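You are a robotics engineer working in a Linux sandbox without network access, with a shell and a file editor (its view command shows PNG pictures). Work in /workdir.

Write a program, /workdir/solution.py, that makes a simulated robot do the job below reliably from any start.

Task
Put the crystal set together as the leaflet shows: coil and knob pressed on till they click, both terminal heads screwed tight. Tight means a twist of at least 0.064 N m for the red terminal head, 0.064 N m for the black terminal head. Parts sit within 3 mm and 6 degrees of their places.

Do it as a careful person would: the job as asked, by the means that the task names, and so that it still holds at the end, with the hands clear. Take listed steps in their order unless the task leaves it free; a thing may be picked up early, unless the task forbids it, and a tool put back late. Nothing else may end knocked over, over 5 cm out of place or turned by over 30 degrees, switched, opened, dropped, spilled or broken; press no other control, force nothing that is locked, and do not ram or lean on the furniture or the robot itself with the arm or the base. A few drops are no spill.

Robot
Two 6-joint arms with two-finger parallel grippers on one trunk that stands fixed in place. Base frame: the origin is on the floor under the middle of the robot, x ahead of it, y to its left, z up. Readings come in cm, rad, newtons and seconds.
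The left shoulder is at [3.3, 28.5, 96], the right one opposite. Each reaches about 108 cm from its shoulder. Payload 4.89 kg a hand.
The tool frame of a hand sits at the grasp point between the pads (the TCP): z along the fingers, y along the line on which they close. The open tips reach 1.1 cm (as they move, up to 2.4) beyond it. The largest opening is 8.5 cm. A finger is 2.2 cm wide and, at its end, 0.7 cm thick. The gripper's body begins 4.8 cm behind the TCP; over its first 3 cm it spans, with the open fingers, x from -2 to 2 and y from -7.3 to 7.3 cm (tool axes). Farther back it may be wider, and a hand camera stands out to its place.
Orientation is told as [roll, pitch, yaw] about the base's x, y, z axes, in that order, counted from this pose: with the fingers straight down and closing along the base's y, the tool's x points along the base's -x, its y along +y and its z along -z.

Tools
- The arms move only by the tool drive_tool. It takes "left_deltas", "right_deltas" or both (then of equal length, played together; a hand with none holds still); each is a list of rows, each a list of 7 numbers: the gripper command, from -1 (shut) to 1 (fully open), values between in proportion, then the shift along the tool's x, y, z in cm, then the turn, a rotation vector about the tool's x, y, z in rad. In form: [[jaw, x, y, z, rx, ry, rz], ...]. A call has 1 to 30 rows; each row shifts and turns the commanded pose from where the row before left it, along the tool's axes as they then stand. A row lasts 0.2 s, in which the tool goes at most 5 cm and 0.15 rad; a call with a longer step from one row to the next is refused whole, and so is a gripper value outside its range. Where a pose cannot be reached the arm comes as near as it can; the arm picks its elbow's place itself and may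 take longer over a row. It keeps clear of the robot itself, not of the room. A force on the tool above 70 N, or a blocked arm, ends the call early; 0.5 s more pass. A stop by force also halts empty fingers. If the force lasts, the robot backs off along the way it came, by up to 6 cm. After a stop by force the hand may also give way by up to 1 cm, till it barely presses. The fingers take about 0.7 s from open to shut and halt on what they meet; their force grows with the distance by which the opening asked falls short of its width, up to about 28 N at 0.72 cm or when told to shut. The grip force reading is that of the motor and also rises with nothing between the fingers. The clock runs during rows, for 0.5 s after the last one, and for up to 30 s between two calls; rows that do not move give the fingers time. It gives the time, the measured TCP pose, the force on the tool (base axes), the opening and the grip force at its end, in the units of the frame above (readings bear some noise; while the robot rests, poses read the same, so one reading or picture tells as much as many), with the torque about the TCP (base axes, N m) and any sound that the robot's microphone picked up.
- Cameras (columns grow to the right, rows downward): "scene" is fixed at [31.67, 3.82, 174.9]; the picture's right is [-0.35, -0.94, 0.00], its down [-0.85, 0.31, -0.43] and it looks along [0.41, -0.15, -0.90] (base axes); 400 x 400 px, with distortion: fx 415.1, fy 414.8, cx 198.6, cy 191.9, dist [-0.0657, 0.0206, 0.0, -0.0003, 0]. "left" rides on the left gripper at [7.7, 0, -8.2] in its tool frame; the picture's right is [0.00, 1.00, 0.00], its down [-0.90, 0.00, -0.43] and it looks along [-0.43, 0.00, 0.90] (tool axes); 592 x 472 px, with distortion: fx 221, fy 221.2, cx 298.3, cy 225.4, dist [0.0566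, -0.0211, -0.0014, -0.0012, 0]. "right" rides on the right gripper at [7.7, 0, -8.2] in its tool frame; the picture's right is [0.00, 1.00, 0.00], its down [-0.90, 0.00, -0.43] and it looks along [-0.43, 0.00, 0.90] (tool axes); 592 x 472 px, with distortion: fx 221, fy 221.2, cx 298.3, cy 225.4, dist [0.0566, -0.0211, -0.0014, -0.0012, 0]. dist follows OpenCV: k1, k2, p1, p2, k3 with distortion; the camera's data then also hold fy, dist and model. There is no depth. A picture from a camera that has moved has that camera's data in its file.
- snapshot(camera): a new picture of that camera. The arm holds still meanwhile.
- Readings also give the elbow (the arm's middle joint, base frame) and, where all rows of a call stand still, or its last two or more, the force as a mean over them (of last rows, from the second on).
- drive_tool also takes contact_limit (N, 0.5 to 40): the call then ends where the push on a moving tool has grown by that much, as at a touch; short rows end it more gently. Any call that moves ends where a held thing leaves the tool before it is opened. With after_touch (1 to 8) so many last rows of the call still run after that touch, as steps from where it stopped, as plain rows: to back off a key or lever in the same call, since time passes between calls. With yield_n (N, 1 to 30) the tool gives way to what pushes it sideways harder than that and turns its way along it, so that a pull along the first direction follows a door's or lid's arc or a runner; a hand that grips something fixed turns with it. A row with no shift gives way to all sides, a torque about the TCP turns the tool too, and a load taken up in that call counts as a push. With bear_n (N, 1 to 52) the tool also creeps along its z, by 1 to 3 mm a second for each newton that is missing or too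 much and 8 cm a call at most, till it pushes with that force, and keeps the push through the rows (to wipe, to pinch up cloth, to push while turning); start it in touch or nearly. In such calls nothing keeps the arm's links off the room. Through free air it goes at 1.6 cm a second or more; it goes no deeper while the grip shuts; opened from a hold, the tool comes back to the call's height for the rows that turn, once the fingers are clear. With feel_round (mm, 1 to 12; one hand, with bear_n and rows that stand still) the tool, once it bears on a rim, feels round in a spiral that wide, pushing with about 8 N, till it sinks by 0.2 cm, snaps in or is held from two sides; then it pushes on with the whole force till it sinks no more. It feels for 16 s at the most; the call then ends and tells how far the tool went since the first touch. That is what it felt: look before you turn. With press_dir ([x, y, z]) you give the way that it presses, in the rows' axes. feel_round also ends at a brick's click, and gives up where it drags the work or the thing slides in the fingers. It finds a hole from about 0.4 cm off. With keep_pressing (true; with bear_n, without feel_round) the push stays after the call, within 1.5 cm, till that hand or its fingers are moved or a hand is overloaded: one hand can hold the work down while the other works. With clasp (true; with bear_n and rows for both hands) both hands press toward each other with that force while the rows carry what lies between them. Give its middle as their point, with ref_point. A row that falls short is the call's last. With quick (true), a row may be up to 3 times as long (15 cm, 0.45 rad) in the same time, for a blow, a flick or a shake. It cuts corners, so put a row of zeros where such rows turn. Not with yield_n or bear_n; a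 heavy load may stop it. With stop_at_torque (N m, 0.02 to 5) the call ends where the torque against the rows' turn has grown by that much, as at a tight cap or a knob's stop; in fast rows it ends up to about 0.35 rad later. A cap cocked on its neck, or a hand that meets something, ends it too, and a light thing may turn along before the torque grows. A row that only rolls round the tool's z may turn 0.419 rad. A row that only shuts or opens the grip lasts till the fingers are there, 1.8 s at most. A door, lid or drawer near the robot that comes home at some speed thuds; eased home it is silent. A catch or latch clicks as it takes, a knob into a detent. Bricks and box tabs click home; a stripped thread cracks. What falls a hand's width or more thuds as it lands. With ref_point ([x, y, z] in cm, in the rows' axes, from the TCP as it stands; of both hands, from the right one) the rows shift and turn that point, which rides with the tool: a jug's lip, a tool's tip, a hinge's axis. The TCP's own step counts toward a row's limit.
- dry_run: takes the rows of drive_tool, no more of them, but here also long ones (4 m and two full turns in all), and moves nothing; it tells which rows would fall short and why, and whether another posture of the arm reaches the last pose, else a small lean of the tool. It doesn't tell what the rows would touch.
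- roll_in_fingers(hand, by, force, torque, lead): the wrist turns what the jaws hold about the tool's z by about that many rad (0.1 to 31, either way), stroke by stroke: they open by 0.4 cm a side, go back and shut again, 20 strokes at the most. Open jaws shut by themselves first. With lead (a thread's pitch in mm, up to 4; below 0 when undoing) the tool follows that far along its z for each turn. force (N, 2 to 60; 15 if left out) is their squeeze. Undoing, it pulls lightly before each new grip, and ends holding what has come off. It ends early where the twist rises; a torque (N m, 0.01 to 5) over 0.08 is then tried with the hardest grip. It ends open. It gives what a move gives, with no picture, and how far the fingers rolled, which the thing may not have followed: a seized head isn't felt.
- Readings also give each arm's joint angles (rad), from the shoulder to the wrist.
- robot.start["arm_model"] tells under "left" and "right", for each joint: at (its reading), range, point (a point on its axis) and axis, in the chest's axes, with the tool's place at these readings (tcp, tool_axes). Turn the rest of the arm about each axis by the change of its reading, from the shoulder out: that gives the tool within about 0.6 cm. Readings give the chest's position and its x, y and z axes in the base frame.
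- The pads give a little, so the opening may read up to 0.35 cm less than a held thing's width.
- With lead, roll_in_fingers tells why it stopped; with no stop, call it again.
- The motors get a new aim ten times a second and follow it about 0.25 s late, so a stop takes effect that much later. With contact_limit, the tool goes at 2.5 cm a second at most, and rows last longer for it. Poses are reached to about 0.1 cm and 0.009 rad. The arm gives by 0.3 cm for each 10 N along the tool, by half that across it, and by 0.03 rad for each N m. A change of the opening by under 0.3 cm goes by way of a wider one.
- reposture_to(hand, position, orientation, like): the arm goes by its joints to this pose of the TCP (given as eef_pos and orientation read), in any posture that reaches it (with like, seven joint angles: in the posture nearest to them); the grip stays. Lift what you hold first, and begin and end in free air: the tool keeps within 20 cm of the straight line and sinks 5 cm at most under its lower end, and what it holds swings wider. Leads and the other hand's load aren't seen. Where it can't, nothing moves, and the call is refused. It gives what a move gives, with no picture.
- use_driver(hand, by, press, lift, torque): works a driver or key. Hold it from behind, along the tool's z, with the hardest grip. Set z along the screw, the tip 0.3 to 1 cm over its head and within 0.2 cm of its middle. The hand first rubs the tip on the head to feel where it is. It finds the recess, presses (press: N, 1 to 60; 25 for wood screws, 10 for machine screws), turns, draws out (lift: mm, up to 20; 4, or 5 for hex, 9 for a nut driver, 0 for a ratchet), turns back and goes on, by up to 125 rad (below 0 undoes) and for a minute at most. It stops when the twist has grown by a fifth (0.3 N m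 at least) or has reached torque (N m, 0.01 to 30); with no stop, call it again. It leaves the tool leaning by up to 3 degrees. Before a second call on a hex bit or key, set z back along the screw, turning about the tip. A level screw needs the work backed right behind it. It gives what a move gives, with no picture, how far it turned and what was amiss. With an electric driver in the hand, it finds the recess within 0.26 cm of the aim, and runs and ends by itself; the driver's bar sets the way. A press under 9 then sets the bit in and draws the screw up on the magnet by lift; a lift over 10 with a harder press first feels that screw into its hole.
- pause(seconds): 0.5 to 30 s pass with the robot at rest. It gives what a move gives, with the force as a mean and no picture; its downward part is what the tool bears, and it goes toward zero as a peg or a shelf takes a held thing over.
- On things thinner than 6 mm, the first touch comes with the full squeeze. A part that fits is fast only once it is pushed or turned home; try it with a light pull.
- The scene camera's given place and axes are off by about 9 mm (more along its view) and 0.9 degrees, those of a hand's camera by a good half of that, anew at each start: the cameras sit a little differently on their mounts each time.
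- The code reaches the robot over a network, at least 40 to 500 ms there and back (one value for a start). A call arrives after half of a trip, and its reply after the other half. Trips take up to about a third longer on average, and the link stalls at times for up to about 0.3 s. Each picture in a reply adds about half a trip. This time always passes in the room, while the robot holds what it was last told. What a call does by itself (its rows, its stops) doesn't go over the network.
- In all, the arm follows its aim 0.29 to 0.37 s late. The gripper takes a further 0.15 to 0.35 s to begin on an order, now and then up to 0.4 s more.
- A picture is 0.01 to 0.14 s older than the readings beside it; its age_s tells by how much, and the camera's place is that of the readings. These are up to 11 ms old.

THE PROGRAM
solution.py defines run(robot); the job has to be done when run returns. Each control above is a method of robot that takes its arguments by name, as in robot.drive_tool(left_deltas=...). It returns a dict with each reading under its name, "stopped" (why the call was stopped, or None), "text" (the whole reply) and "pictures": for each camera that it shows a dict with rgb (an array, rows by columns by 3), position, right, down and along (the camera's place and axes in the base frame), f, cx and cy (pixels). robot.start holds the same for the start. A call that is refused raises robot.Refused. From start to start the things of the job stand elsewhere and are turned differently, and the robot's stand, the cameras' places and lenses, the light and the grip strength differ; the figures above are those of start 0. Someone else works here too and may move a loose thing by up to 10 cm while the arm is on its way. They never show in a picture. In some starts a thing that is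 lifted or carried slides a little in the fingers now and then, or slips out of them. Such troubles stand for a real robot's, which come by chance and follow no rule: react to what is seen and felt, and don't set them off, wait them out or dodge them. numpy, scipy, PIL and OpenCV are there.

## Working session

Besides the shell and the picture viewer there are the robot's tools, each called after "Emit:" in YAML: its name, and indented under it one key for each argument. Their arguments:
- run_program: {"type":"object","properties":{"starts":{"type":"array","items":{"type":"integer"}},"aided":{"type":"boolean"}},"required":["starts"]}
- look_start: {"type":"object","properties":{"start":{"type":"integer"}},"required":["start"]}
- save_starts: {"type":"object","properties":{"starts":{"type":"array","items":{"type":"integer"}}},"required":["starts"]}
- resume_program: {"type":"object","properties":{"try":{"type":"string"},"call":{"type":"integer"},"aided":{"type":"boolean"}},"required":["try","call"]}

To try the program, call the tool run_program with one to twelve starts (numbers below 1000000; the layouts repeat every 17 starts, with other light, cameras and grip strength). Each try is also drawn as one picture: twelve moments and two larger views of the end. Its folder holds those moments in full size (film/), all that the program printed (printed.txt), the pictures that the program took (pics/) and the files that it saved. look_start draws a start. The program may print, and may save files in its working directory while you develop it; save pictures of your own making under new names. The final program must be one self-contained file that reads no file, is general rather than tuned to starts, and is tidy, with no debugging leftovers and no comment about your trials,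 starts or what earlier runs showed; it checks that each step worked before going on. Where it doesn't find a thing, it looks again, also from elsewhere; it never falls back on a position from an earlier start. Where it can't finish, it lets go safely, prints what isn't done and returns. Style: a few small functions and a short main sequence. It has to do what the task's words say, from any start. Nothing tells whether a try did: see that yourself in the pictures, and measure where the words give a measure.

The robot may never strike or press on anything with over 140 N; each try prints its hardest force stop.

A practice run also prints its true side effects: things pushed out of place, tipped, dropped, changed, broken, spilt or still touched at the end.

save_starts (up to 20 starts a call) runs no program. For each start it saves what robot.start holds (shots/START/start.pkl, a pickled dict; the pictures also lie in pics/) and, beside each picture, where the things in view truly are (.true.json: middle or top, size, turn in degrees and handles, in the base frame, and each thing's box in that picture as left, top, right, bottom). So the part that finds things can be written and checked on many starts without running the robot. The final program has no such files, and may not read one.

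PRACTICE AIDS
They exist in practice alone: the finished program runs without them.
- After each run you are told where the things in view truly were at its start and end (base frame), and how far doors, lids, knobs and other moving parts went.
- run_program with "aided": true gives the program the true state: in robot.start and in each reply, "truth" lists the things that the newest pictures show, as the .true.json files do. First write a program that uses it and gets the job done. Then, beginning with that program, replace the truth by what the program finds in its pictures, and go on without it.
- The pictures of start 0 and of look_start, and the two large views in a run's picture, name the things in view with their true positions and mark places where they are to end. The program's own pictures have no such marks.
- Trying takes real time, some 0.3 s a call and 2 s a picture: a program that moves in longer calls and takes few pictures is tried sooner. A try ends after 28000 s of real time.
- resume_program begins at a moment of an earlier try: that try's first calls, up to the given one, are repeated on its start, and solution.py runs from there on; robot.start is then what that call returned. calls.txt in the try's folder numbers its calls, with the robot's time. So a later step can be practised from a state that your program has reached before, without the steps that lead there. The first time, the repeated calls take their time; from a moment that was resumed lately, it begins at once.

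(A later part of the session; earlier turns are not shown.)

```bash
cd /workdir; cat my/motion.py my/cam.py my/edges.py my/kit.py
```

```text
"""Puts the crystal set together in the leaflet's order. Lengths are in cm, angles in rad."""
import copy
import math
import re
from collections import namedtuple
from contextlib import suppress
from dataclasses import dataclass
from functools import lru_cache
from itertools import product
from operator import itemgetter

import cv2
import numpy as np
from scipy import ndimage
from scipy.spatial.transform import Rotation

UP = np.array([0.0, 0.0, 1.0])
FINGERS_DOWN = np.diag([-1.0, 1.0, -1.0])


class Trouble(Exception):
    """A step did not work out."""


# ---------------------------------------------------------------- poses

def turn(axis, angle):
    """Rotation matrix about the x, y or z axis."""
    c, s = math.cos(angle), math.sin(angle)
    return np.array({"x": [[1, 0, 0], [0, c, -s], [0, s, c]], "y": [[c, 0, s], [0, 1, 0], [-s, 0, c]],
                     "z": [[c, -s, 0], [s, c, 0], [0, 0, 1]]}[axis], float)


def spin(vector):
    return Rotation.from_rotvec(vector).as_matrix()


def unit(v):
    return v / np.maximum(np.linalg.norm(v, axis=-1, keepdims=True), 1e-9)


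def wrap(angle):
    return (angle + np.pi) % (2 * np.pi) - np.pi


def tool_axes(yaw, lean=0.0, roll=0.0):
    """Tool orientation; a positive lean points the fingers along the yaw and lowers the camera."""
    return turn("z", yaw) @ turn("y", -lean) @ turn("x", roll) @ FINGERS_DOWN


def tool_angles(R):
    """Yaw, lean and roll of a tool orientation."""
    M = R @ FINGERS_DOWN
    return np.array([math.atan2(M[1, 0], M[0, 0]), math.asin(np.clip(M[2, 0], -1, 1)), math.atan2(M[2, 1], M[2, 2])])


class Pose:
    """A rigid frame: origin p and axes R (columns)."""

    def __init__(self, p, R=np.eye(3)):
        self.p, self.R = np.array(p, float), R

    def __matmul__(self, other):
        return Pose(self.p + self.R @ other.p, self.R @ other.R)

    def inverse(self):
        return Pose(-self.R.T @ self.p, self.R.T)

    def apply(self, points):
        return np.asarray(points, float) @ self.R.T + self.p

    def shifted(self, by):
        return Pose(self.p + by, self.R)

    def turned(self, angle):
        """The pose turned about its own z axis."""
        return Pose(self.p, self.R @ turn("z", angle))

    def step_to(self, other):
        """Shift and rotation vector to another pose, in this pose's axes."""
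        return np.r_[self.R.T @ (other.p - self.p), Rotation.from_matrix(self.R.T @ other.R).as_rotvec()]

    def stepped(self, step):
        return self @ Pose(step[:3], spin(step[3:]))

    @property
    def tilt(self):
        return math.acos(np.clip(self.R[2, 2], -1, 1))

    @property
    def yaw(self):
        return math.atan2(self.R[1, 0], self.R[0, 0])


# ---------------------------------------------------------------- the arms

SHOULDER = {"left": np.array([6.0, 42.0, 96.0]), "right": np.array([6.0, -42.0, 96.0])}
ARM_OFFSET = {"left": 13.4, "right": -13.4}
TOOL_LENGTH, WRIST_LINK, LONGEST_ARM, SHORTEST_ARM, WRIST_RANGE = 24.2, 10.0, 81.0, 24.0, 2.9
FULL_GAP = 8.5


Posture = namedtuple("Posture", "length wrist_angle sideways housings")


def posture(side, tool):
    """How the arm stands for a tool pose: stretch, angle of the last joint, sideways lean and the wrist's housings."""
    x, y, z = tool.R.T
    wrist = tool.p - TOOL_LENGTH * z - SHOULDER[side]
    heading = math.atan2(wrist[1], wrist[0]) + math.asin(ARM_OFFSET[side] / max(math.hypot(*wrist[:2]), 14.0))
    normal = np.array([-math.sin(heading), math.cos(heading), 0.0])
    link = np.array([-z[2] * normal[1], z[2] * normal[0], z[0] * normal[1] - z[1] * normal[0]])
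    link /= math.sqrt(link @ link) + 1e-9
    arm = wrist + ARM_OFFSET[side] * normal - WRIST_LINK * link
    housings = SHOULDER[side] + np.array([wrist, wrist - WRIST_LINK * link, arm])
    return Posture(math.sqrt(arm @ arm), math.atan2(-link @ y, -link @ x), abs(z @ normal), housings)


def reaches(side, tool):
    arm = posture(side, tool)
    return SHORTEST_ARM < arm.length < LONGEST_ARM and abs(arm.wrist_angle) < WRIST_RANGE and arm.sideways < 0.85


def within_reach(side, tool):
    """The same pose, drawn toward the shoulder or away from it as far as the arm's length asks."""
    inward = unit((SHOULDER[side] - tool.p) * [1, 1, 0])
    for _ in range(4):
        length = posture(side, tool).length
        excess = length - np.clip(length, SHORTEST_ARM, LONGEST_ARM)
        if abs(excess) < 0.1:
            break
        tool = tool.shifted(inward * excess)
    return tool


def line(start, end, step=4.5):
    """Evenly spaced poses that lead straight from start to end."""
    move = start.step_to(end)
    count = max(1, math.ceil(np.linalg.norm(move[:3]) / step), math.ceil(np.linalg.norm(move[3:]) / 0.14))
    return [start.stepped(move * (i + 1) / count) for i in range(count)]


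def sweep(side, start, end, step=4.0):
    """Like line, but the wrist turns the way round that its joint allows and all stays within reach."""
    first = tool_angles(start.R)
    change = tool_angles(end.R) - first
    wrist_turn = posture(side, end).wrist_angle - posture(side, start).wrist_angle
    change[0] = wrist_turn + wrap(change[0] - wrist_turn)
    count = max(1, math.ceil(np.linalg.norm(end.p - start.p) / step), math.ceil(np.linalg.norm(change) / 0.13))
    shares = np.arange(1, count + 1) / count
    poses = [within_reach(side, Pose(start.p + (end.p - start.p) * s, tool_axes(*(first + change * s)))) for s in shares]
    return [pose for a, b in zip([start] + poses, poses) for pose in line(a, b, step + 0.5)]


class Arm:
    """One arm with its gripper. It keeps track of the commanded pose, from which all rows count."""

    def __init__(self, robot, side):
        self.robot, self.side, self.reply = robot, side, robot.start
        self.aim, self.gap_asked, self.agreeing, self.clicks = self.tool, FULL_GAP, 1, 0

    def read(self, name):
        return self.reply[f"{self.side}_{name}"]

    @property
    def tool(self):
        roll, pitch, yaw = self.read("orientation")
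        return Pose(self.read("eef_pos"), tool_axes(yaw, -pitch, roll))

    @property
    def gap(self):
        return self.read("finger_gap")

    def drive(self, poses, gap=None, touching=False, **options):
        """Plays one row for each pose. Returns whether the robot stopped early."""
        self.gap_asked = self.gap_asked if gap is None else gap
        jaw = float(np.clip(2 * self.gap_asked / FULL_GAP - 1, -1, 1))
        steps = [a.step_to(b) for a, b in zip([self.aim] + poses, poses)]
        rows = [[jaw] + [round(float(v), 5) + 0.0 for v in step] for step in steps]
        for first in range(0, len(rows), 30):
            self.reply = self.robot.drive_tool(**{f"{self.side}_deltas": rows[first:first + 30]}, **options)
            self.clicks += len(re.findall("snap|click", " ".join(re.findall("heard:.*", self.reply["text"]))))
            if self.reply["stopped"]:
                break
        self.aim = poses[-1]
        if self.reply["stopped"] or "bear_n" in options:
            self.aim, self.agreeing = self.tool, 0
        elif not touching:
            miss = self.aim.step_to(self.tool)
            self.agreeing = 1 if np.linalg.norm(miss[:3]) > 0.15 else min(self.agreeing + 1, 3)
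            self.aim = self.tool if np.linalg.norm(miss[3:]) > 0.015 else self.aim.stepped(miss * [1, 1, 1, 0, 0, 0] / self.agreeing)
        return bool(self.reply["stopped"])

    def go(self, goal, step=4.5, still=0, **options):
        return self.drive(line(self.aim, goal, step) + [goal] * still, **options)

    def set_gap(self, gap):
        self.drive([self.aim], gap=gap, touching=True)

    def rise(self, height):
        self.go(within_reach(self.side, self.aim.shifted(UP * height)), step=1.0)

    def press(self, force, poses, **options):
        self.drive(poses, bear_n=force, press_dir=(self.aim.R.T @ -UP).tolist(), **options)

    def twist(self, point):
        """The torque on the hand about the vertical through a point, in N m."""
        return self.read("wrist_torque")[2] + np.cross(self.tool.p - point, self.read("force"))[2] / 100


# ---------------------------------------------------------------- pictures

HAND_CAMERA = Pose([7.7, 0.0, -8.2], turn("y", -0.444) @ turn("z", np.pi / 2))


def tip_length(gap):
    """How far the finger tips reach beyond the TCP."""
    return math.sqrt(5.7 ** 2 - (gap / 2 - 0.6) ** 2) - 3.27


class View:
    """A picture with its camera. All views of a camera share one correction of how it is mounted."""

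    def __init__(self, picture, mount, gap=None):
        self.image = balanced(cv2.GaussianBlur(picture["rgb"].astype(np.float32), (0, 0), 0.5))
        axes = np.array([picture["right"], picture["down"], picture["along"]]).T
        self.given = Pose(picture["position"], Rotation.from_matrix(axes).as_matrix())
        self.focus = np.array([picture["f"], picture.get("fy", picture["f"])])
        self.middle = np.array([picture["cx"], picture["cy"]])
        self.distortion = picture.get("dist", np.zeros(5))
        self.mount, self.gap = mount, gap

    @property
    def camera(self):
        return self.given.stepped(self.mount)

    @property
    def tool(self):
        return self.given @ HAND_CAMERA.inverse()

    def within(self, frame):
        """The same view, for points that are told in another frame."""
        view = copy.copy(self)
        view.given = frame.inverse() @ self.given
        return view

    def project(self, points):
        """Pixels of points in the base frame; those far outside the view get pixels outside the picture."""
        q = self.camera.inverse().apply(points)
        x, y = np.moveaxis(np.clip(q[..., :2] / np.maximum(q[..., 2:], 1e-3), -1.5, 1.5), -1, 0)
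        k1, k2, p1, p2, k3 = self.distortion
        r2 = x * x + y * y
        gain = np.where(q[..., 2] > 0, 1 + r2 * (k1 + r2 * (k2 + r2 * k3)), 1e3)
        bent = [x * gain + 2 * p1 * x * y + p2 * (r2 + 2 * x * x), y * gain + p1 * (r2 + 2 * y * y) + 2 * p2 * x * y]
        return np.stack(bent, -1) * self.focus + self.middle

    def shows(self, pixels):
        """Which pixels lie in the picture and not on the hand's own fingers."""
        column, row = pixels[..., 0], pixels[..., 1]
        height, width = self.image.shape[:2]
        inside = (column > 2) & (column < width - 3) & (row > 2) & (row < height - 3)
        if self.gap is None:
            return inside
        tip, half = tip_length(self.gap), self.gap / 2
        corners = [[1.1, -half, tip], [1.1, half, tip], [-1.1, -half, tip], [-1.1, half, tip]]
        near_left, near_right, far_left, far_right = self.project(self.tool.apply(corners))
        between = (column > far_left[0] + 3) & (column < far_right[0] - 3) & (row < 390)
        return inside & (between | (row < min(near_left[1], near_right[1]) - 4))

    def colours(self, pixels):
        flat = pixels.reshape(-1, pixels.shape[-2], 2).astype(np.float32)
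        return cv2.remap(self.image, flat, None, cv2.INTER_LINEAR).reshape(*pixels.shape[:-1], 3)


def grid(xs, ys, z):
    x, y = np.meshgrid(xs, ys)
    return np.stack([x, y, np.full_like(x, z, float)], -1)


def hsv(colours):
    """Hue in degrees, saturation and value from 0 to 1."""
    flat = (np.asarray(colours, np.float32) / 255).reshape(1, -1, 3)
    return np.moveaxis(cv2.cvtColor(flat, cv2.COLOR_RGB2HSV).reshape(np.shape(colours)), -1, 0)


def tint(hue_from, hue_to, saturations=(0, 1), values=(0, 1)):
    """A test for colours within these ranges of hue, saturation and value. The hue of a near grey does not count."""
    def test(colours):
        hue, saturation, value = hsv(colours)
        right_hue = ((hue - hue_from) % 360 <= hue_to - hue_from) | (saturation < 0.12)
        return right_hue & (saturation == saturation.clip(*saturations)) & (value == value.clip(*values))
    return test


TEAL, BOARD_COLOUR = tint(135, 192, (0.25, 1), (0.12, 1)), np.array([88, 160, 146], np.float32)


def balanced(image):
    """Takes out the cast of the light and the camera, going by the teal board if enough of it shows."""
    board = image[TEAL(image)]
    return (image * BOARD_COLOUR / np.median(board, 0)).clip(0, 255) if board.size > 0.03 * image.size else image


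def mean_over(views, points, measure):
    """The mean of measure(colours) at each point, over the views that show it."""
    total, count = 0.0, 0.0
    for view in views:
        pixels = view.project(points)
        seen = view.shows(pixels)
        total, count = total + seen * measure(view.colours(pixels)), count + seen
    return total / np.maximum(count, 1)


# ---------------------------------------------------------------- fitting shapes to pictures

def ring(radius, z, x=0.0, y=0.0):
    """Points on a level circle, each followed by the circle's direction there."""
    angle = np.linspace(0, 2 * np.pi, int(np.clip(radius * 24, 10, 48)), endpoint=False)
    c, s = np.cos(angle), np.sin(angle)
    return np.c_[x + radius * c, y + radius * s, z + 0 * c, -s, c, 0 * c]


def segment(start, end):
    start, end = np.array(start, float), np.array(end, float)
    count = int(np.clip(np.linalg.norm(end - start) * 4, 1, 24))
    shares = 0.04 + 0.92 * (np.arange(count)[:, None] + 0.5) / count
    return np.c_[start + shares * (end - start), np.tile(unit(end - start), (count, 1))]


def rectangle(half_x, half_y, z, x=0.0, y=0.0):
    corners = [(x + i * half_x, y + j * half_y, z) for i, j in ((-1, -1), (1, -1), (1, 1), (-1, 1))]
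    return np.vstack([segment(a, b) for a, b in zip(corners, corners[1:] + corners[:1])])


class Shape:
    """A solid of revolution, given as (radius, height) corners of its side, and further edges on it."""

    def __init__(self, side=(), marks=(), glass=False, frame=Pose([0, 0, 0])):
        self.side, self.glass, self.frame = np.reshape(side, (-1, 2)), glass, frame
        rims = [ring(radius, z) for radius, z in self.side if radius > 0.2]
        self.sharp = np.vstack(rims + list(marks))

    def placed(self, pose):
        shape = copy.copy(self)
        shape.frame = pose @ self.frame
        return shape

    def hides(self, points, eye):
        """Which points have the solid between them and the eye."""
        if self.glass or not len(self.side):
            return np.zeros(len(points), bool)
        points, eye = self.frame.inverse().apply(points), self.frame.inverse().apply(eye)
        rays = points[:, None] + unit(eye - points)[:, None] * np.geomspace(0.12, 12, 28)[:, None]
        radius = np.interp(rays[..., 2], self.side[:, 1], self.side[:, 0], left=0, right=0)
        return (np.hypot(rays[..., 0], rays[..., 1]) < radius - 0.004).any(1)

    def edges(self, eye):
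        """The edges and outlines that show from the eye."""
        edges = [self.sharp]
        x, y, _ = self.frame.inverse().apply(eye)
        for (r0, z0), (r1, z1) in zip(self.side, self.side[1:]):
            if r0 == r1 and 0.2 < r0 < 0.5 * math.hypot(x, y):
                for angle in math.atan2(y, x) + np.array([-1, 1]) * math.acos(r0 / math.hypot(x, y)):
                    spot = r0 * math.cos(angle), r0 * math.sin(angle)
                    edges.append(segment((*spot, z0), (*spot, z1)))
        edges = np.vstack(edges)
        points, directions = self.frame.apply(edges[:, :3]), edges[:, 3:] @ self.frame.R.T
        seen = ~self.hides(points, eye)
        return points[seen], directions[seen]


def match_edges(view, shape, pose, window, cover=()):
    """Looks across each visible edge of the shape for the likeliest edge in the picture, up to window pixels away."""
    eye = view.camera.p
    points, directions = shape.edges(pose.inverse().apply(eye))
    points, directions = pose.apply(points), directions @ pose.R.T
    seen = view.shows(view.project(points))
    for other, place in cover:
        seen &= ~other.hides(place.inverse().apply(points), place.inverse().apply(eye))
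    points, directions = points[seen], directions[seen]
    if not len(points):
        return points, points, np.zeros(0), np.zeros(0)
    pixels, ahead, *nudged = view.project(points + 0.01 * np.array([0 * points, directions, *(0 * points + np.eye(3)[:, None])]))
    along = unit(ahead - pixels)
    across = along[:, ::-1] * [1, -1]
    steps = np.arange(-window - 1, window + 1.01, 0.5)
    samples = pixels[:, None] + steps[:, None] * across[:, None]
    before, after = view.colours(samples - 0.6 * along[:, None]), view.colours(samples + 0.6 * along[:, None])
    profile = np.log(before + after + 60)
    slope = np.linalg.norm(profile[:, 2:] - profile[:, :-2], axis=2)
    sideways = np.linalg.norm(np.log((after + 30) / (before + 30)), axis=2)[:, 2:-2] / 1.2
    left, here, right = slope[:, :-2], slope[:, 1:-1], slope[:, 2:]
    strengths = (here - sideways).clip(0) * (here >= left) * (here >= right)
    offsets = steps[2:-2] + 0.25 * (left - right) / np.minimum(left - 2 * here + right, -1e-6)
    best = np.arange(len(points)), np.argmax(np.sqrt(strengths) * np.exp(-(steps[2:-2] / window) ** 2), 1)
    gradients = 100 * ((np.array(nudged) - pixels) * across).sum(2).T
    return points, gradients, offsets[best].clip(-window, window), strengths[best]


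def fit(shape, pose, views, freedom, windows, cover=(), mount_freedom=0.0):
    """Moves the pose until the shape's edges lie on those in the views.

    freedom tells how far it may be expected to shift along and turn about x, y and z of the base frame,
    mount_freedom the same for the mount of the one camera that took the views.
    """
    scale = np.r_[freedom, mount_freedom * np.array([1, 1, 1, 0.02, 0.02, 0.02])]
    moved = np.zeros(12)
    for window in windows:
        rows, misses, weights = [], [], []
        for view in views:
            points, gradients, offsets, strengths = match_edges(view, shape, pose, window, cover)
            camera = view.camera
            rows.append(np.c_[gradients, np.cross(points - pose.p, gradients),
                              -gradients @ view.given.R, -np.cross(points - camera.p, gradients) @ camera.R] * scale)
            misses.append(offsets)
            weights.append(strengths ** 2 / (strengths ** 2 + 0.04 ** 2))
        rows, misses, weights = np.vstack(rows), np.concatenate(misses), np.concatenate(weights)
        step = np.zeros(12)
        for _ in range(4):
            trust = weights / (1 + ((misses - rows @ step) / (0.25 * window)) ** 2) / window ** 2
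            step = np.linalg.solve(rows.T * trust @ rows + np.eye(12), rows.T @ (trust * misses) - moved)
        moved += step
        step *= scale
        pose = Pose(pose.p + step[:3], spin(step[3:6]) @ pose.R)
        views[0].mount += step[6:]
    return pose


def support(shape, pose, views, cover=()):
    """How well the views bear out the shape's edges, from 0 to 1."""
    _, _, offsets, strengths = map(np.concatenate, zip(*(match_edges(view, shape, pose, 1.5, cover) for view in views)))
    borne = strengths ** 2 / (strengths ** 2 + 0.03 ** 2) * np.exp(-(offsets / 0.9) ** 2)
    return borne.sum() / max(len(borne), 25)


# ---------------------------------------------------------------- the kit

TABLE_Z, BOARD_Z, PANEL_Z = 74.0, 75.1, 79.6
BOARD_HALF, BASE_HALF = np.array([28.0, 16.5]), np.array([9.5, 6.8])
SEAT, RED_POST, BLACK_POST, SHAFT, SOCKET = (-5.2, 1.8), (-6.8, -4.4), (6.8, -4.4), (0.8, -2.8), (3.78, 3.8)
BOARD = Shape(marks=[rectangle(*BOARD_HALF, BOARD_Z)])
BASE = Shape(marks=[
    rectangle(*BASE_HALF, 79.15), rectangle(8.9, 6.2, PANEL_Z), rectangle(1.77, 0.98, 81.4, *SOCKET),
    ring(1.9, 79.9, *SEAT), ring(1.14, 80.6, *SEAT), ring(0.82, 80.6, *SEAT),
    ring(1.1, 80.0, *RED_POST), ring(1.1, 80.0, *BLACK_POST), ring(0.62, 80.27, *SHAFT),
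    ring(0.23, 81.4, SOCKET[0] - 0.95, SOCKET[1]), ring(0.23, 81.4, SOCKET[0] + 0.95, SOCKET[1])])


@dataclass(eq=False)
class Part:
    """A loose part. Its frame has its origin at the foot and z pointing to the top."""
    name: str
    shape: Shape
    height: float
    rim: tuple              # radius and height of the circle by which it is sought
    colour: object          # test for its colour inside that circle
    width: float            # between the fingers
    band: tuple             # the heights between which it may be held
    home: tuple             # its foot's place on the base when it is put on
    depth: float            # how far it slides into its seat
    click_force: float = 0  # the push that makes it click
    holder: tuple = ()      # its foot's place on the board, if it needs a holder to stand


HEAD_SHAPE = Shape([(0.92, 0), (0.92, 1.42), (0.72, 1.63)], [ring(0.3, 0)])
PLUG_EDGES = np.vstack([rectangle(1.55, 0.67, z, y=-3.6) for z in (-0.74, 0.74)])
PIN_EDGES = np.vstack([segment((x, -4.3, 0), (x, -5.8, 0)) for x in (-1.15, -0.75, 0.75, 1.15)])
COIL_SHAPE = Shape([(2.98, -0.68), (2.98, 0.68)], [ring(1.68, -0.68), ring(1.68, 0.68), PLUG_EDGES[::2]],
                   frame=Pose([0, 0, 5.82], turn("x", np.pi / 2)))
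PLUG_SHAPE = Shape(marks=[PLUG_EDGES, PIN_EDGES], frame=COIL_SHAPE.frame)
CAP_SHAPE = Shape([(0.05, 0), (0.05, 1.1), (1.2, 1.1), (1.2, 1.8), (1.6, 1.8), (1.6, 2.55), (0.65, 2.7), (0.65, 4.15)])
RED_HEAD = Part("red terminal head", HEAD_SHAPE, 1.6, (0.9, 1.4), tint(-20, 18, (0.25, 1)),
                1.87, (0, 1.42), (*RED_POST, 80.9), 0.6)
BLACK_HEAD = Part("black terminal head", HEAD_SHAPE, 1.6, (0.9, 1.4), tint(0, 360, (0, 0.45), (0, 0.45)),
                  1.87, (0, 1.42), (*BLACK_POST, 80.9), 0.6)
KNOB = Part("knob", Shape([(2.6, 0), (2.6, 0.15), (1.5, 0.47), (1.5, 1.9)]), 2.0, (2.6, 0.15),
            tint(20, 100, (0, 0.6), (0.3, 1)), 3.0, (0.47, 1.9), (*SHAFT, 80.3), 1.0, click_force=14)
CUP = Part("crystal cup", Shape([(0.68, 0), (0.68, 2.0), (0.39, 2.05), (0.1, 2.35)]), 2.35, (0.68, 2.0),
           tint(0, 360, (0, 0.35)), 1.4, (0, 2.0), (*SEAT, 79.7), 0.9)
TUBE = Part("glass tube", Shape([(1.55, 0), (1.55, 4.03)], [ring(1.3, 4.03)], glass=True), 4.0, (1.55, 4.03),
            tint(20, 230, (0, 0.7), (0.15, 1)), 3.09, (0, 4.0), (*SEAT, 79.9), 0.7)
CAP = Part("whisker cap", CAP_SHAPE, 4.2, (1.6, 2.5), tint(20, 65, (0.12, 1), (0.25, 1)),
           1.3, (2.7, 4.15), (*SEAT, 82.1), 0.7, holder=(-17.5, 4.1, 75.9))
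COIL = Part("coil", COIL_SHAPE, 8.8, (2.98, 0.0), tint(85, 140, (0.35, 1)),
            1.37, (7.5, 8.8), (*SOCKET, 79.9), 1.5, click_force=22, holder=(17.5, 5.15, 75.4))
HEADS = (RED_HEAD, BLACK_HEAD)
LEAFLET_ORDER = (RED_HEAD, BLACK_HEAD, KNOB, CUP, TUBE, CAP, COIL)
THREAD_LENGTH, THREAD_TURN, RING_WIDTH = 0.5, 42.0, 5.97
```

```bash
cd /workdir; cat my/find.py my/room.py
```

```text
# ---------------------------------------------------------------- finding things

SLIDING = np.array([1.0, 1.0, 0.0, 0.0, 0.0, 0.1])
LOOSE = np.array([0.5, 0.5, 0.3, 0.3, 0.3, 0.3])
FINELY = (4, 3, 2, 2, 1.5, 1.5)
CELL = 0.15
TURNS = np.arange(24) * np.pi / 12


def best_overlay(evidence, points, template, yaws):
    """The most evidence that a template (a function of its own x and y) gathers, and its frame there."""
    reach = np.arange(-35, 36) * np.linalg.norm(points[0, 1] - points[0, 0])
    options = []
    for yaw in yaws:
        local = grid(reach, reach, 0) @ turn("z", yaw)
        kernel = template(local[..., 0], local[..., 1]).astype(np.float32)
        match = cv2.filter2D(evidence.astype(np.float32), -1, kernel, borderType=cv2.BORDER_CONSTANT)
        options.append((match.max(), Pose(points.reshape(-1, 3)[match.argmax()] * [1, 1, 0], turn("z", yaw))))
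    return max(options, key=itemgetter(0))


def find_board(views):
    """The teal board's frame, with y pointing away from the robot; None if too little of it shows."""
    points = grid(np.arange(10.0, 130.0), np.arange(-90.0, 90.0), BOARD_Z)
    teal = mean_over(views, points, TEAL) > 0.25
    area, board = best_overlay(teal, points, lambda x, y: (abs(x) < BOARD_HALF[0]) & (abs(y) < BOARD_HALF[1]),
                               np.arange(0, np.pi, 0.035))
    if area < 0.45 * 4 * BOARD_HALF.prod():
        return None
    return board if board.R[:, 1] @ board.p > 0 else board.turned(np.pi)


def base_template(x, y):
    """Where the base shows wood, brass or red (above 0), and where not."""
    rim = np.maximum(abs(x) - BASE_HALF[0], abs(y) - BASE_HALF[1]) + 0.2
    spots = (np.hypot(x - SEAT[0], y - SEAT[1]) < 2) | (np.hypot(x - RED_POST[0], y - RED_POST[1]) < 1.3)
    return np.where((abs(rim) < 0.6) | spots, 1.0, -0.3 * (rim < 2))


def find_base(views, board):
    """A rough frame for the base; None if it does not show."""
    points = grid(np.arange(-42, 42, 0.4), np.arange(-42, 42, 0.4), PANEL_Z) + board.p
    warm = (beyond(board, BOARD_HALF, points) < 4) * mean_over(views, points, tint(-20, 60, (0.4, 1), (0.15, 1)))
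    score, base = best_overlay(warm, points, base_template, np.arange(0, 2 * np.pi, 0.06))
    return base if score > 40 else None


def fit_base(rough, views, cover, mount_freedom):
    """The base's pose and the mount of the views' camera that agree best with them, and how well."""
    mount, options = views[0].mount.copy(), []
    for shift, turned in product(around(1.0), (0.0, -0.08, 0.08)):
        guess = rough.shifted(shift).turned(turned)
        base = fit(BASE, guess, views, SLIDING, (14, 10, 8, 6, 4, 3, 2, 1.5, 1.5), cover, mount_freedom)
        options.append((support(BASE, base, views, cover), base, views[0].mount.copy()))
        views[0].mount[:] = mount
    return max(options, key=itemgetter(0))


def around(distance):
    return distance * np.array([[0, 0, 0], [1, 0, 0], [0, 1, 0], [-1, 0, 0], [0, -1, 0]])


def beyond(frame, half, points):
    """How far points lie outside a rectangle, seen from above."""
    return (abs(frame.inverse().apply(points)[..., :2]) - half).max(-1)


def roundness(picture, radius):
    """For each cell of a picture from above: how much of a circle round it is an edge, less what straight edges explain."""
    picture = np.log(picture + 30)
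    dx, dy = (cv2.Sobel(picture, cv2.CV_32F, *order) / 8 for order in ((1, 0), (0, 1)))
    xx, xy, yy = (dx * dx).sum(2), (dx * dy).sum(2), (dy * dy).sum(2)
    total = one_sided = 0.0
    for angle in np.arange(8) * np.pi / 8:
        energy = ((xx - yy) * math.cos(2 * angle) + 2 * xy * math.sin(2 * angle)).clip(0)
        edge = cv2.dilate(energy / (energy + 0.04 ** 2), np.ones((2, 2)))
        shift = np.round(radius / CELL * np.array([math.sin(angle), math.cos(angle)])).astype(int)
        both_sides = np.roll(edge, shift, (0, 1)) + np.roll(edge, -shift, (0, 1))
        total, one_sided = total + both_sides, one_sided + both_sides * np.complex64(np.exp(2j * angle))
    return (total - abs(one_sided)) / 16


class SearchArea:
    """Points on and round the board, seen from above, and what is known of each."""

    def __init__(self, board, base):
        local = grid(np.arange(-35, 35, CELL), np.arange(-25, 22, CELL), 0)
        self.base, self.points = base, board.apply(local)
        on_top = [beyond(base, BASE_HALF, self.points) < 0, beyond(board, BOARD_HALF, self.points) < 0]
        self.floor = np.select(on_top, [PANEL_Z, BOARD_Z], TABLE_Z)
        self.chance = (1.6 - 0.15 * (abs(local[..., :2]) - BOARD_HALF + [2.5, 0]).clip(0).sum(-1)).clip(0, 1)

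    def likeness(self, part, views):
        """How much each point looks like the part standing there."""
        radius, height = part.rim[0], part.rim[1] + part.shape.frame.p[2]

        def measure(picture):
            share = cv2.blur(part.colour(picture).astype(np.float32), (int(1.4 * radius / CELL),) * 2)
            return 2 * share if part is COIL else share * roundness(picture, radius)

        heat = 0.0
        for floor, weight in ((PANEL_Z, 0.5), (BOARD_Z, 1.0), (TABLE_Z, 1.0)):
            foot = part.holder[2] if part.holder and floor == BOARD_Z else floor
            heat = heat + weight * (self.floor == floor) * mean_over(views, self.points + UP * (foot + height), measure)
        return cv2.GaussianBlur(heat, (0, 0), 1)

    def novelty(self, part, views, earlier):
        """How plainly each point shows something, best in the part's colour, that the same views did not show earlier."""
        points = self.points + UP * (self.floor + 0.8)[..., None]
        with_base = beyond(self.base, BASE_HALF, points)[..., None] < 2
        earlier_points = np.where(with_base, (earlier.base @ self.base.inverse()).apply(points), points)
        total, count = 0.0, 0
        for now, then in zip(views, earlier.views):
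            pixels, earlier_pixels = now.project(points), then.project(earlier_points)
            picture, seen = now.colours(pixels), now.shows(pixels) & then.shows(earlier_pixels)
            others = then.colours(earlier_pixels), cv2.blur(picture, (101, 1)), cv2.medianBlur(picture.astype(np.uint8), 61)
            change = np.min([contrast(picture, other.astype(np.float32)) for other in others], 0)
            total = total + seen * change ** 2 / (change ** 2 + 0.2 ** 2) * (0.5 + 0.5 * part.colour(picture))
            count = count + seen
        return total / np.maximum(count, 2)

    def spots(self, part, views, earlier, taken, seats):
        """The likeliest spots for the part outside the blocks that are taken, and the seats, each with its merit."""
        flat = self.points.reshape(-1, 3)
        free = distances(flat, taken).min(1).reshape(self.floor.shape) > 0.3 if taken else True
        heat = self.likeness(part, views)
        if earlier:
            heat += 1.2 * cv2.GaussianBlur(self.novelty(part, views, earlier) * free, (0, 0), 0.5 * part.rim[0] / CELL)
        heat *= self.chance
        peaks = np.flatnonzero((heat == ndimage.maximum_filter(heat, 15)) & free)
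        chosen = [*peaks[np.argsort(-heat.flat[peaks])][:7], *(np.linalg.norm(flat - seat.p, axis=1).argmin() for seat in seats)]
        return [(heat.flat[i], flat[i]) for i in chosen]


def contrast(one, other):
    return cv2.blur(np.linalg.norm(np.log((one + 30) / (other + 30)), axis=-1), (3, 3))


def body(part):
    """Points on the outside of a part, in its own frame."""
    return np.vstack([part.shape.frame.apply(part.shape.sharp[:, :3]), [0, 0, 0]])


def middle(part, pose):
    return pose.apply([0, 0, part.shape.frame.p[2] or part.height / 2])


def resting(part, spot, floor, R=np.eye(3)):
    """The part with these axes, its middle over the spot and its lowest point on the floor."""
    pose = Pose([0, 0, 0], R)
    return Pose([*(spot - middle(part, pose))[:2], floor - pose.apply(body(part))[:, 2].min()], R)


def colour_share(part, pose, views):
    """The share of the part's top that shows no other colour than its own."""
    radius, height = part.rim
    points = (pose @ part.shape.frame).apply(ring(0.75 * radius, 0.9 * height)[:, :3])
    return 1 - mean_over(views, points, lambda colours: ~part.colour(colours)).mean()


def shows_bore(pose, views):
    """Whether the upper face of a standing terminal head has the dark bore in its middle."""
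    brightness = [mean_over(views, pose.apply(ring(radius, 1.6)[:, :3]), lambda colours: colours.max(-1)).mean()
                  for radius in (0.1, 0.55)]
    return brightness[0] < 0.72 * brightness[1]


def best_fit(part, guesses, views, freedom, cover):
    """Fits each guessed pose, then the best ones more finely, then poses next to the very best."""
    def ranked(poses, windows):
        fits = [fit(part.shape, pose, views, freedom, windows, cover) for pose in poses]
        return sorted(((support(part.shape, pose, views, cover), pose) for pose in fits), key=itemgetter(0), reverse=True)

    _, best = ranked([pose for _, pose in ranked(guesses, (7, 5, 3))[:4]], FINELY[1:])[0]
    return ranked([best.shifted(shift) for shift in around(0.4)], FINELY)[0]


def standing_pose(part, footings, views, cover):
    """Score and pose of the part if it stands upright, or upside down, near one of these frames."""
    score, pose = best_fit(part, footings, views, SLIDING, cover)
    if part in HEADS and shows_bore(pose, views):
        return best_fit(part, [resting(part, pose.p, pose.p[2], turn("x", np.pi))], views, SLIDING, cover)
    return score, pose


def fallen_coil(spot, views, cover):
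    """Score and pose of the coil: its ring is the space that the views agree to be green; the plug is tried all round it."""
    steps, to_foot = np.arange(-7, 7, 0.3), COIL_SHAPE.frame.inverse()
    points = np.vstack([grid(steps, steps, z) for z in np.arange(TABLE_Z, 89, 0.3)]) + spot * [1, 1, 0]
    votes = sum(mean_over([view], points, COIL.colour) for view in views)
    green = points[votes >= np.sort(votes, None)[-400]]
    axes = np.linalg.eigh(np.cov(green.T))[1][:, ::-1]
    _, pose = best_fit(COIL, [Pose(green.mean(0), axes * np.linalg.det(axes)) @ to_foot], views, LOOSE, cover)
    poses = [(pose @ COIL_SHAPE.frame).turned(angle) @ to_foot for angle in np.arange(0, 2 * np.pi, 0.04)]
    pose = max(poses, key=lambda one: support(PLUG_SHAPE, one, views, [*cover, (COIL_SHAPE, one)]))
    return support(COIL_SHAPE, pose, views, cover), pose


def fallen_pose(part, spot, floors, views, cover, last):
    """Score and pose of the part if it leans or lies near the spot. One that was last known to lie is sought so."""
    if part is COIL:
        return fallen_coil(spot, views, cover)
    guesses = [last] if abs(last.tilt - np.pi / 2) < 0.01 else [
        resting(part, spot, floor, turn("z", yaw) @ turn("x", tilt))
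        for floor, tilt, yaw in product(floors, (0.3, 0.75, 1.2, np.pi / 2), TURNS[::2])]
    score, pose = best_fit(part, guesses, views, LOOSE, cover)
    level = turn("z", math.atan2(pose.R[0, 2], -pose.R[1, 2]))
    if abs(pose.tilt - np.pi / 2) > 0.2 or part is CAP:
        return score, Pose(pose.p, level @ turn("x", pose.tilt))
    lying = [resting(part, middle(part, pose), floor, level @ turn("x", np.pi / 2)) for floor in floors]
    return score, min(lying, key=lambda one: abs(one.p[2] - pose.p[2]))


def nearest_views(views, point, count=4):
    """The views that show the point, or else those nearest to it."""
    return sorted(views, key=lambda view: (not view.shows(view.project(point)), np.linalg.norm(view.camera.p - point)))[:count]


# ---------------------------------------------------------------- keeping clear

Block = namedtuple("Block", "x y yaw half_x half_y top radius")


def block(frame, x, y, half_x, half_y, top, radius=0.0):
    """An upright box with rounded corners that reaches down to the floor."""
    return Block(*frame.apply([x, y, 0])[:2], frame.yaw, half_x, half_y, top, radius)


def surroundings(board):
    """Table, board and holders, and room left for whatever stands behind the board and at its ends."""
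    blocks = [block(board, 0, 0, 90, 90, TABLE_Z), block(board, 0, 0, *BOARD_HALF, BOARD_Z),
              block(board, *CAP.holder[:2], 0, 0, 77.7, 1.9), block(board, *COIL.holder[:2], 3.0, 1.3, 77.0)]
    blocks += [block(board, 0, y + 30, 90, 30, top) for y, top in ((18.5, 80), (22, 87), (26, 94), (30, 101))]
    return blocks + [block(board, x, 10, 30, 33, top) for x, top in ((-59.7, 79.5), (-66, 90), (59.2, 79))]


def base_blocks(base):
    studs = ((SEAT, 79.9, 1.9), (SEAT, 80.6, 1.15), (SHAFT, 81.3, 0.6), (RED_POST, 80.0, 1.1), (RED_POST, 81.5, 0.3),
             (BLACK_POST, 80.0, 1.1), (BLACK_POST, 81.5, 0.3))
    return [block(base, 0, 0, *BASE_HALF, PANEL_Z), block(base, *SOCKET, 1.8, 1.0, 81.4),
            *(block(base, *spot, 0, 0, top, radius) for spot, top, radius in studs)]


def part_block(part, pose):
    frame = Pose(middle(part, pose) * [1, 1, 0], turn("z", pose.yaw))
    half_x, half_y, top = abs((frame.inverse() @ pose).apply(body(part))).max(0)
    radius = min(half_x, half_y) if pose.tilt < 0.1 else 0.0
    return block(frame, 0, 0, half_x - radius, half_y - radius, top, radius)


def distances(points, blocks):
    """Distance of each point (rows) from each block (columns)."""
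    x, y, yaw, half_x, half_y, top, radius = np.transpose(blocks)
    dx, dy, dz = points[:, :1] - x, points[:, 1:2] - y, points[:, 2:] - top
    u = abs(dx * np.cos(yaw) + dy * np.sin(yaw)) - half_x
    v = abs(dy * np.cos(yaw) - dx * np.sin(yaw)) - half_y
    beside = np.hypot(u.clip(0), v.clip(0)) + np.maximum(u, v).clip(None, 0) - radius
    return np.hypot(beside.clip(0), dz.clip(0)) + np.maximum(beside, dz).clip(None, 0)


@lru_cache
def hand_shape(gap):
    """Points on the gripper and its camera in tool axes, each with the room that it must keep."""
    tip, half = tip_length(gap), gap / 2
    finger = [(half + y, tip - z) for y, z in ((0, 0), (0.7, 0), (1.35, 0.7), (0, 2), (1.35, 2))]
    links = [(half + 1.4, tip - 3.8), *np.linspace((half + 3.3, tip - 4.2), (7.4, -6.5), 4)]
    palm = [(0, -4.8), (1.5, -4.8), (3, -4.8), (4.5, -4.8), (7.4, -7.8), (7.4, -9)]
    points = [(x * width, y, z, room) for x in (-1, 0, 1)
              for outline, width, room in ((finger, 1.1, 0.05), (links, 1.6, 0.5), (palm, 2.0, 0.6)) for y, z in outline]
    points += [(x, y, z, 0.8) for y in (0, 2) for x, z in ((6.7, -8.9), (8.6, -8.1), (10.2, -10.8), (-3.2, -8), (-5.6, -8))]
    points += [(0, 0, z, 4.7) for z in (-12, -16, -20)]
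    return np.unique(np.vstack([points, np.multiply(points, [1, -1, 1, 1])]), axis=0)


def clearances(side, tool, gap, blocks, load=()):
    """The room that hand, wrist and load (points in tool axes) have to spare at each block."""
    shape = hand_shape(gap)
    points = np.vstack([tool.apply(np.vstack([shape[:, :3], *load])), posture(side, tool).housings])
    margins = np.r_[shape[:, 3], np.zeros(len(load)), 7, 7, 7]
    return (distances(points, blocks) - margins[:, None]).min(0)


def route(side, start, goal, gap, blocks, load=()):
    """Poses that lead up, across and down, no higher than needed."""
    for level in np.arange(min(start.p[2], goal.p[2], 111), 112, 1.5):
        ends = [within_reach(side, pose.shifted(UP * max(level - pose.p[2], 0))) for pose in (start, goal)]
        across = sweep(side, *ends, step=1.5)
        if all(clearances(side, pose, gap, blocks, load).min() > 1.5 for pose in [ends[0]] + across):
            break
    legs = zip([start] + ends, ends + [goal])
    return [pose for a, b in legs if np.abs(a.step_to(b)).max() > 1e-4 for pose in sweep(side, a, b)] + [goal]


def hidden(target, tool, blocks):
    """Whether something stands between the hand's camera and the target."""
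    sight = target + np.arange(3.0, 14)[:, None] * unit(tool.apply(HAND_CAMERA.p) - target)
    return distances(sight, blocks).min() < 1.2


def viewpoint(side, target, yaw, slant, distance, gap, blocks):
    """A tool pose from which the hand's camera sees the target, from near that yaw, lean and distance."""
    options = []
    for turned, lean in product(np.arange(-3, 3.1, 0.3), np.arange(-0.45, 0.65, 0.15)):
        R = tool_axes(yaw + turned, lean)
        wanted = Pose(target - R @ (HAND_CAMERA.p + distance * unit(np.array([-0.3, 0, 1]))), R)
        tool = within_reach(side, wanted)
        if abs(posture(side, tool).wrist_angle) < WRIST_RANGE and clearances(side, tool, gap, blocks).min() > 1.5:
            cost = abs(turned) + 1.5 * abs(lean - slant) + 0.2 * np.linalg.norm(tool.p - wanted.p)
            options.append((cost + 1.5 * hidden(target, tool, blocks), tool))
    if not options:
        raise Trouble("there is no room to look")
    return min(options, key=itemgetter(0))[1]
```

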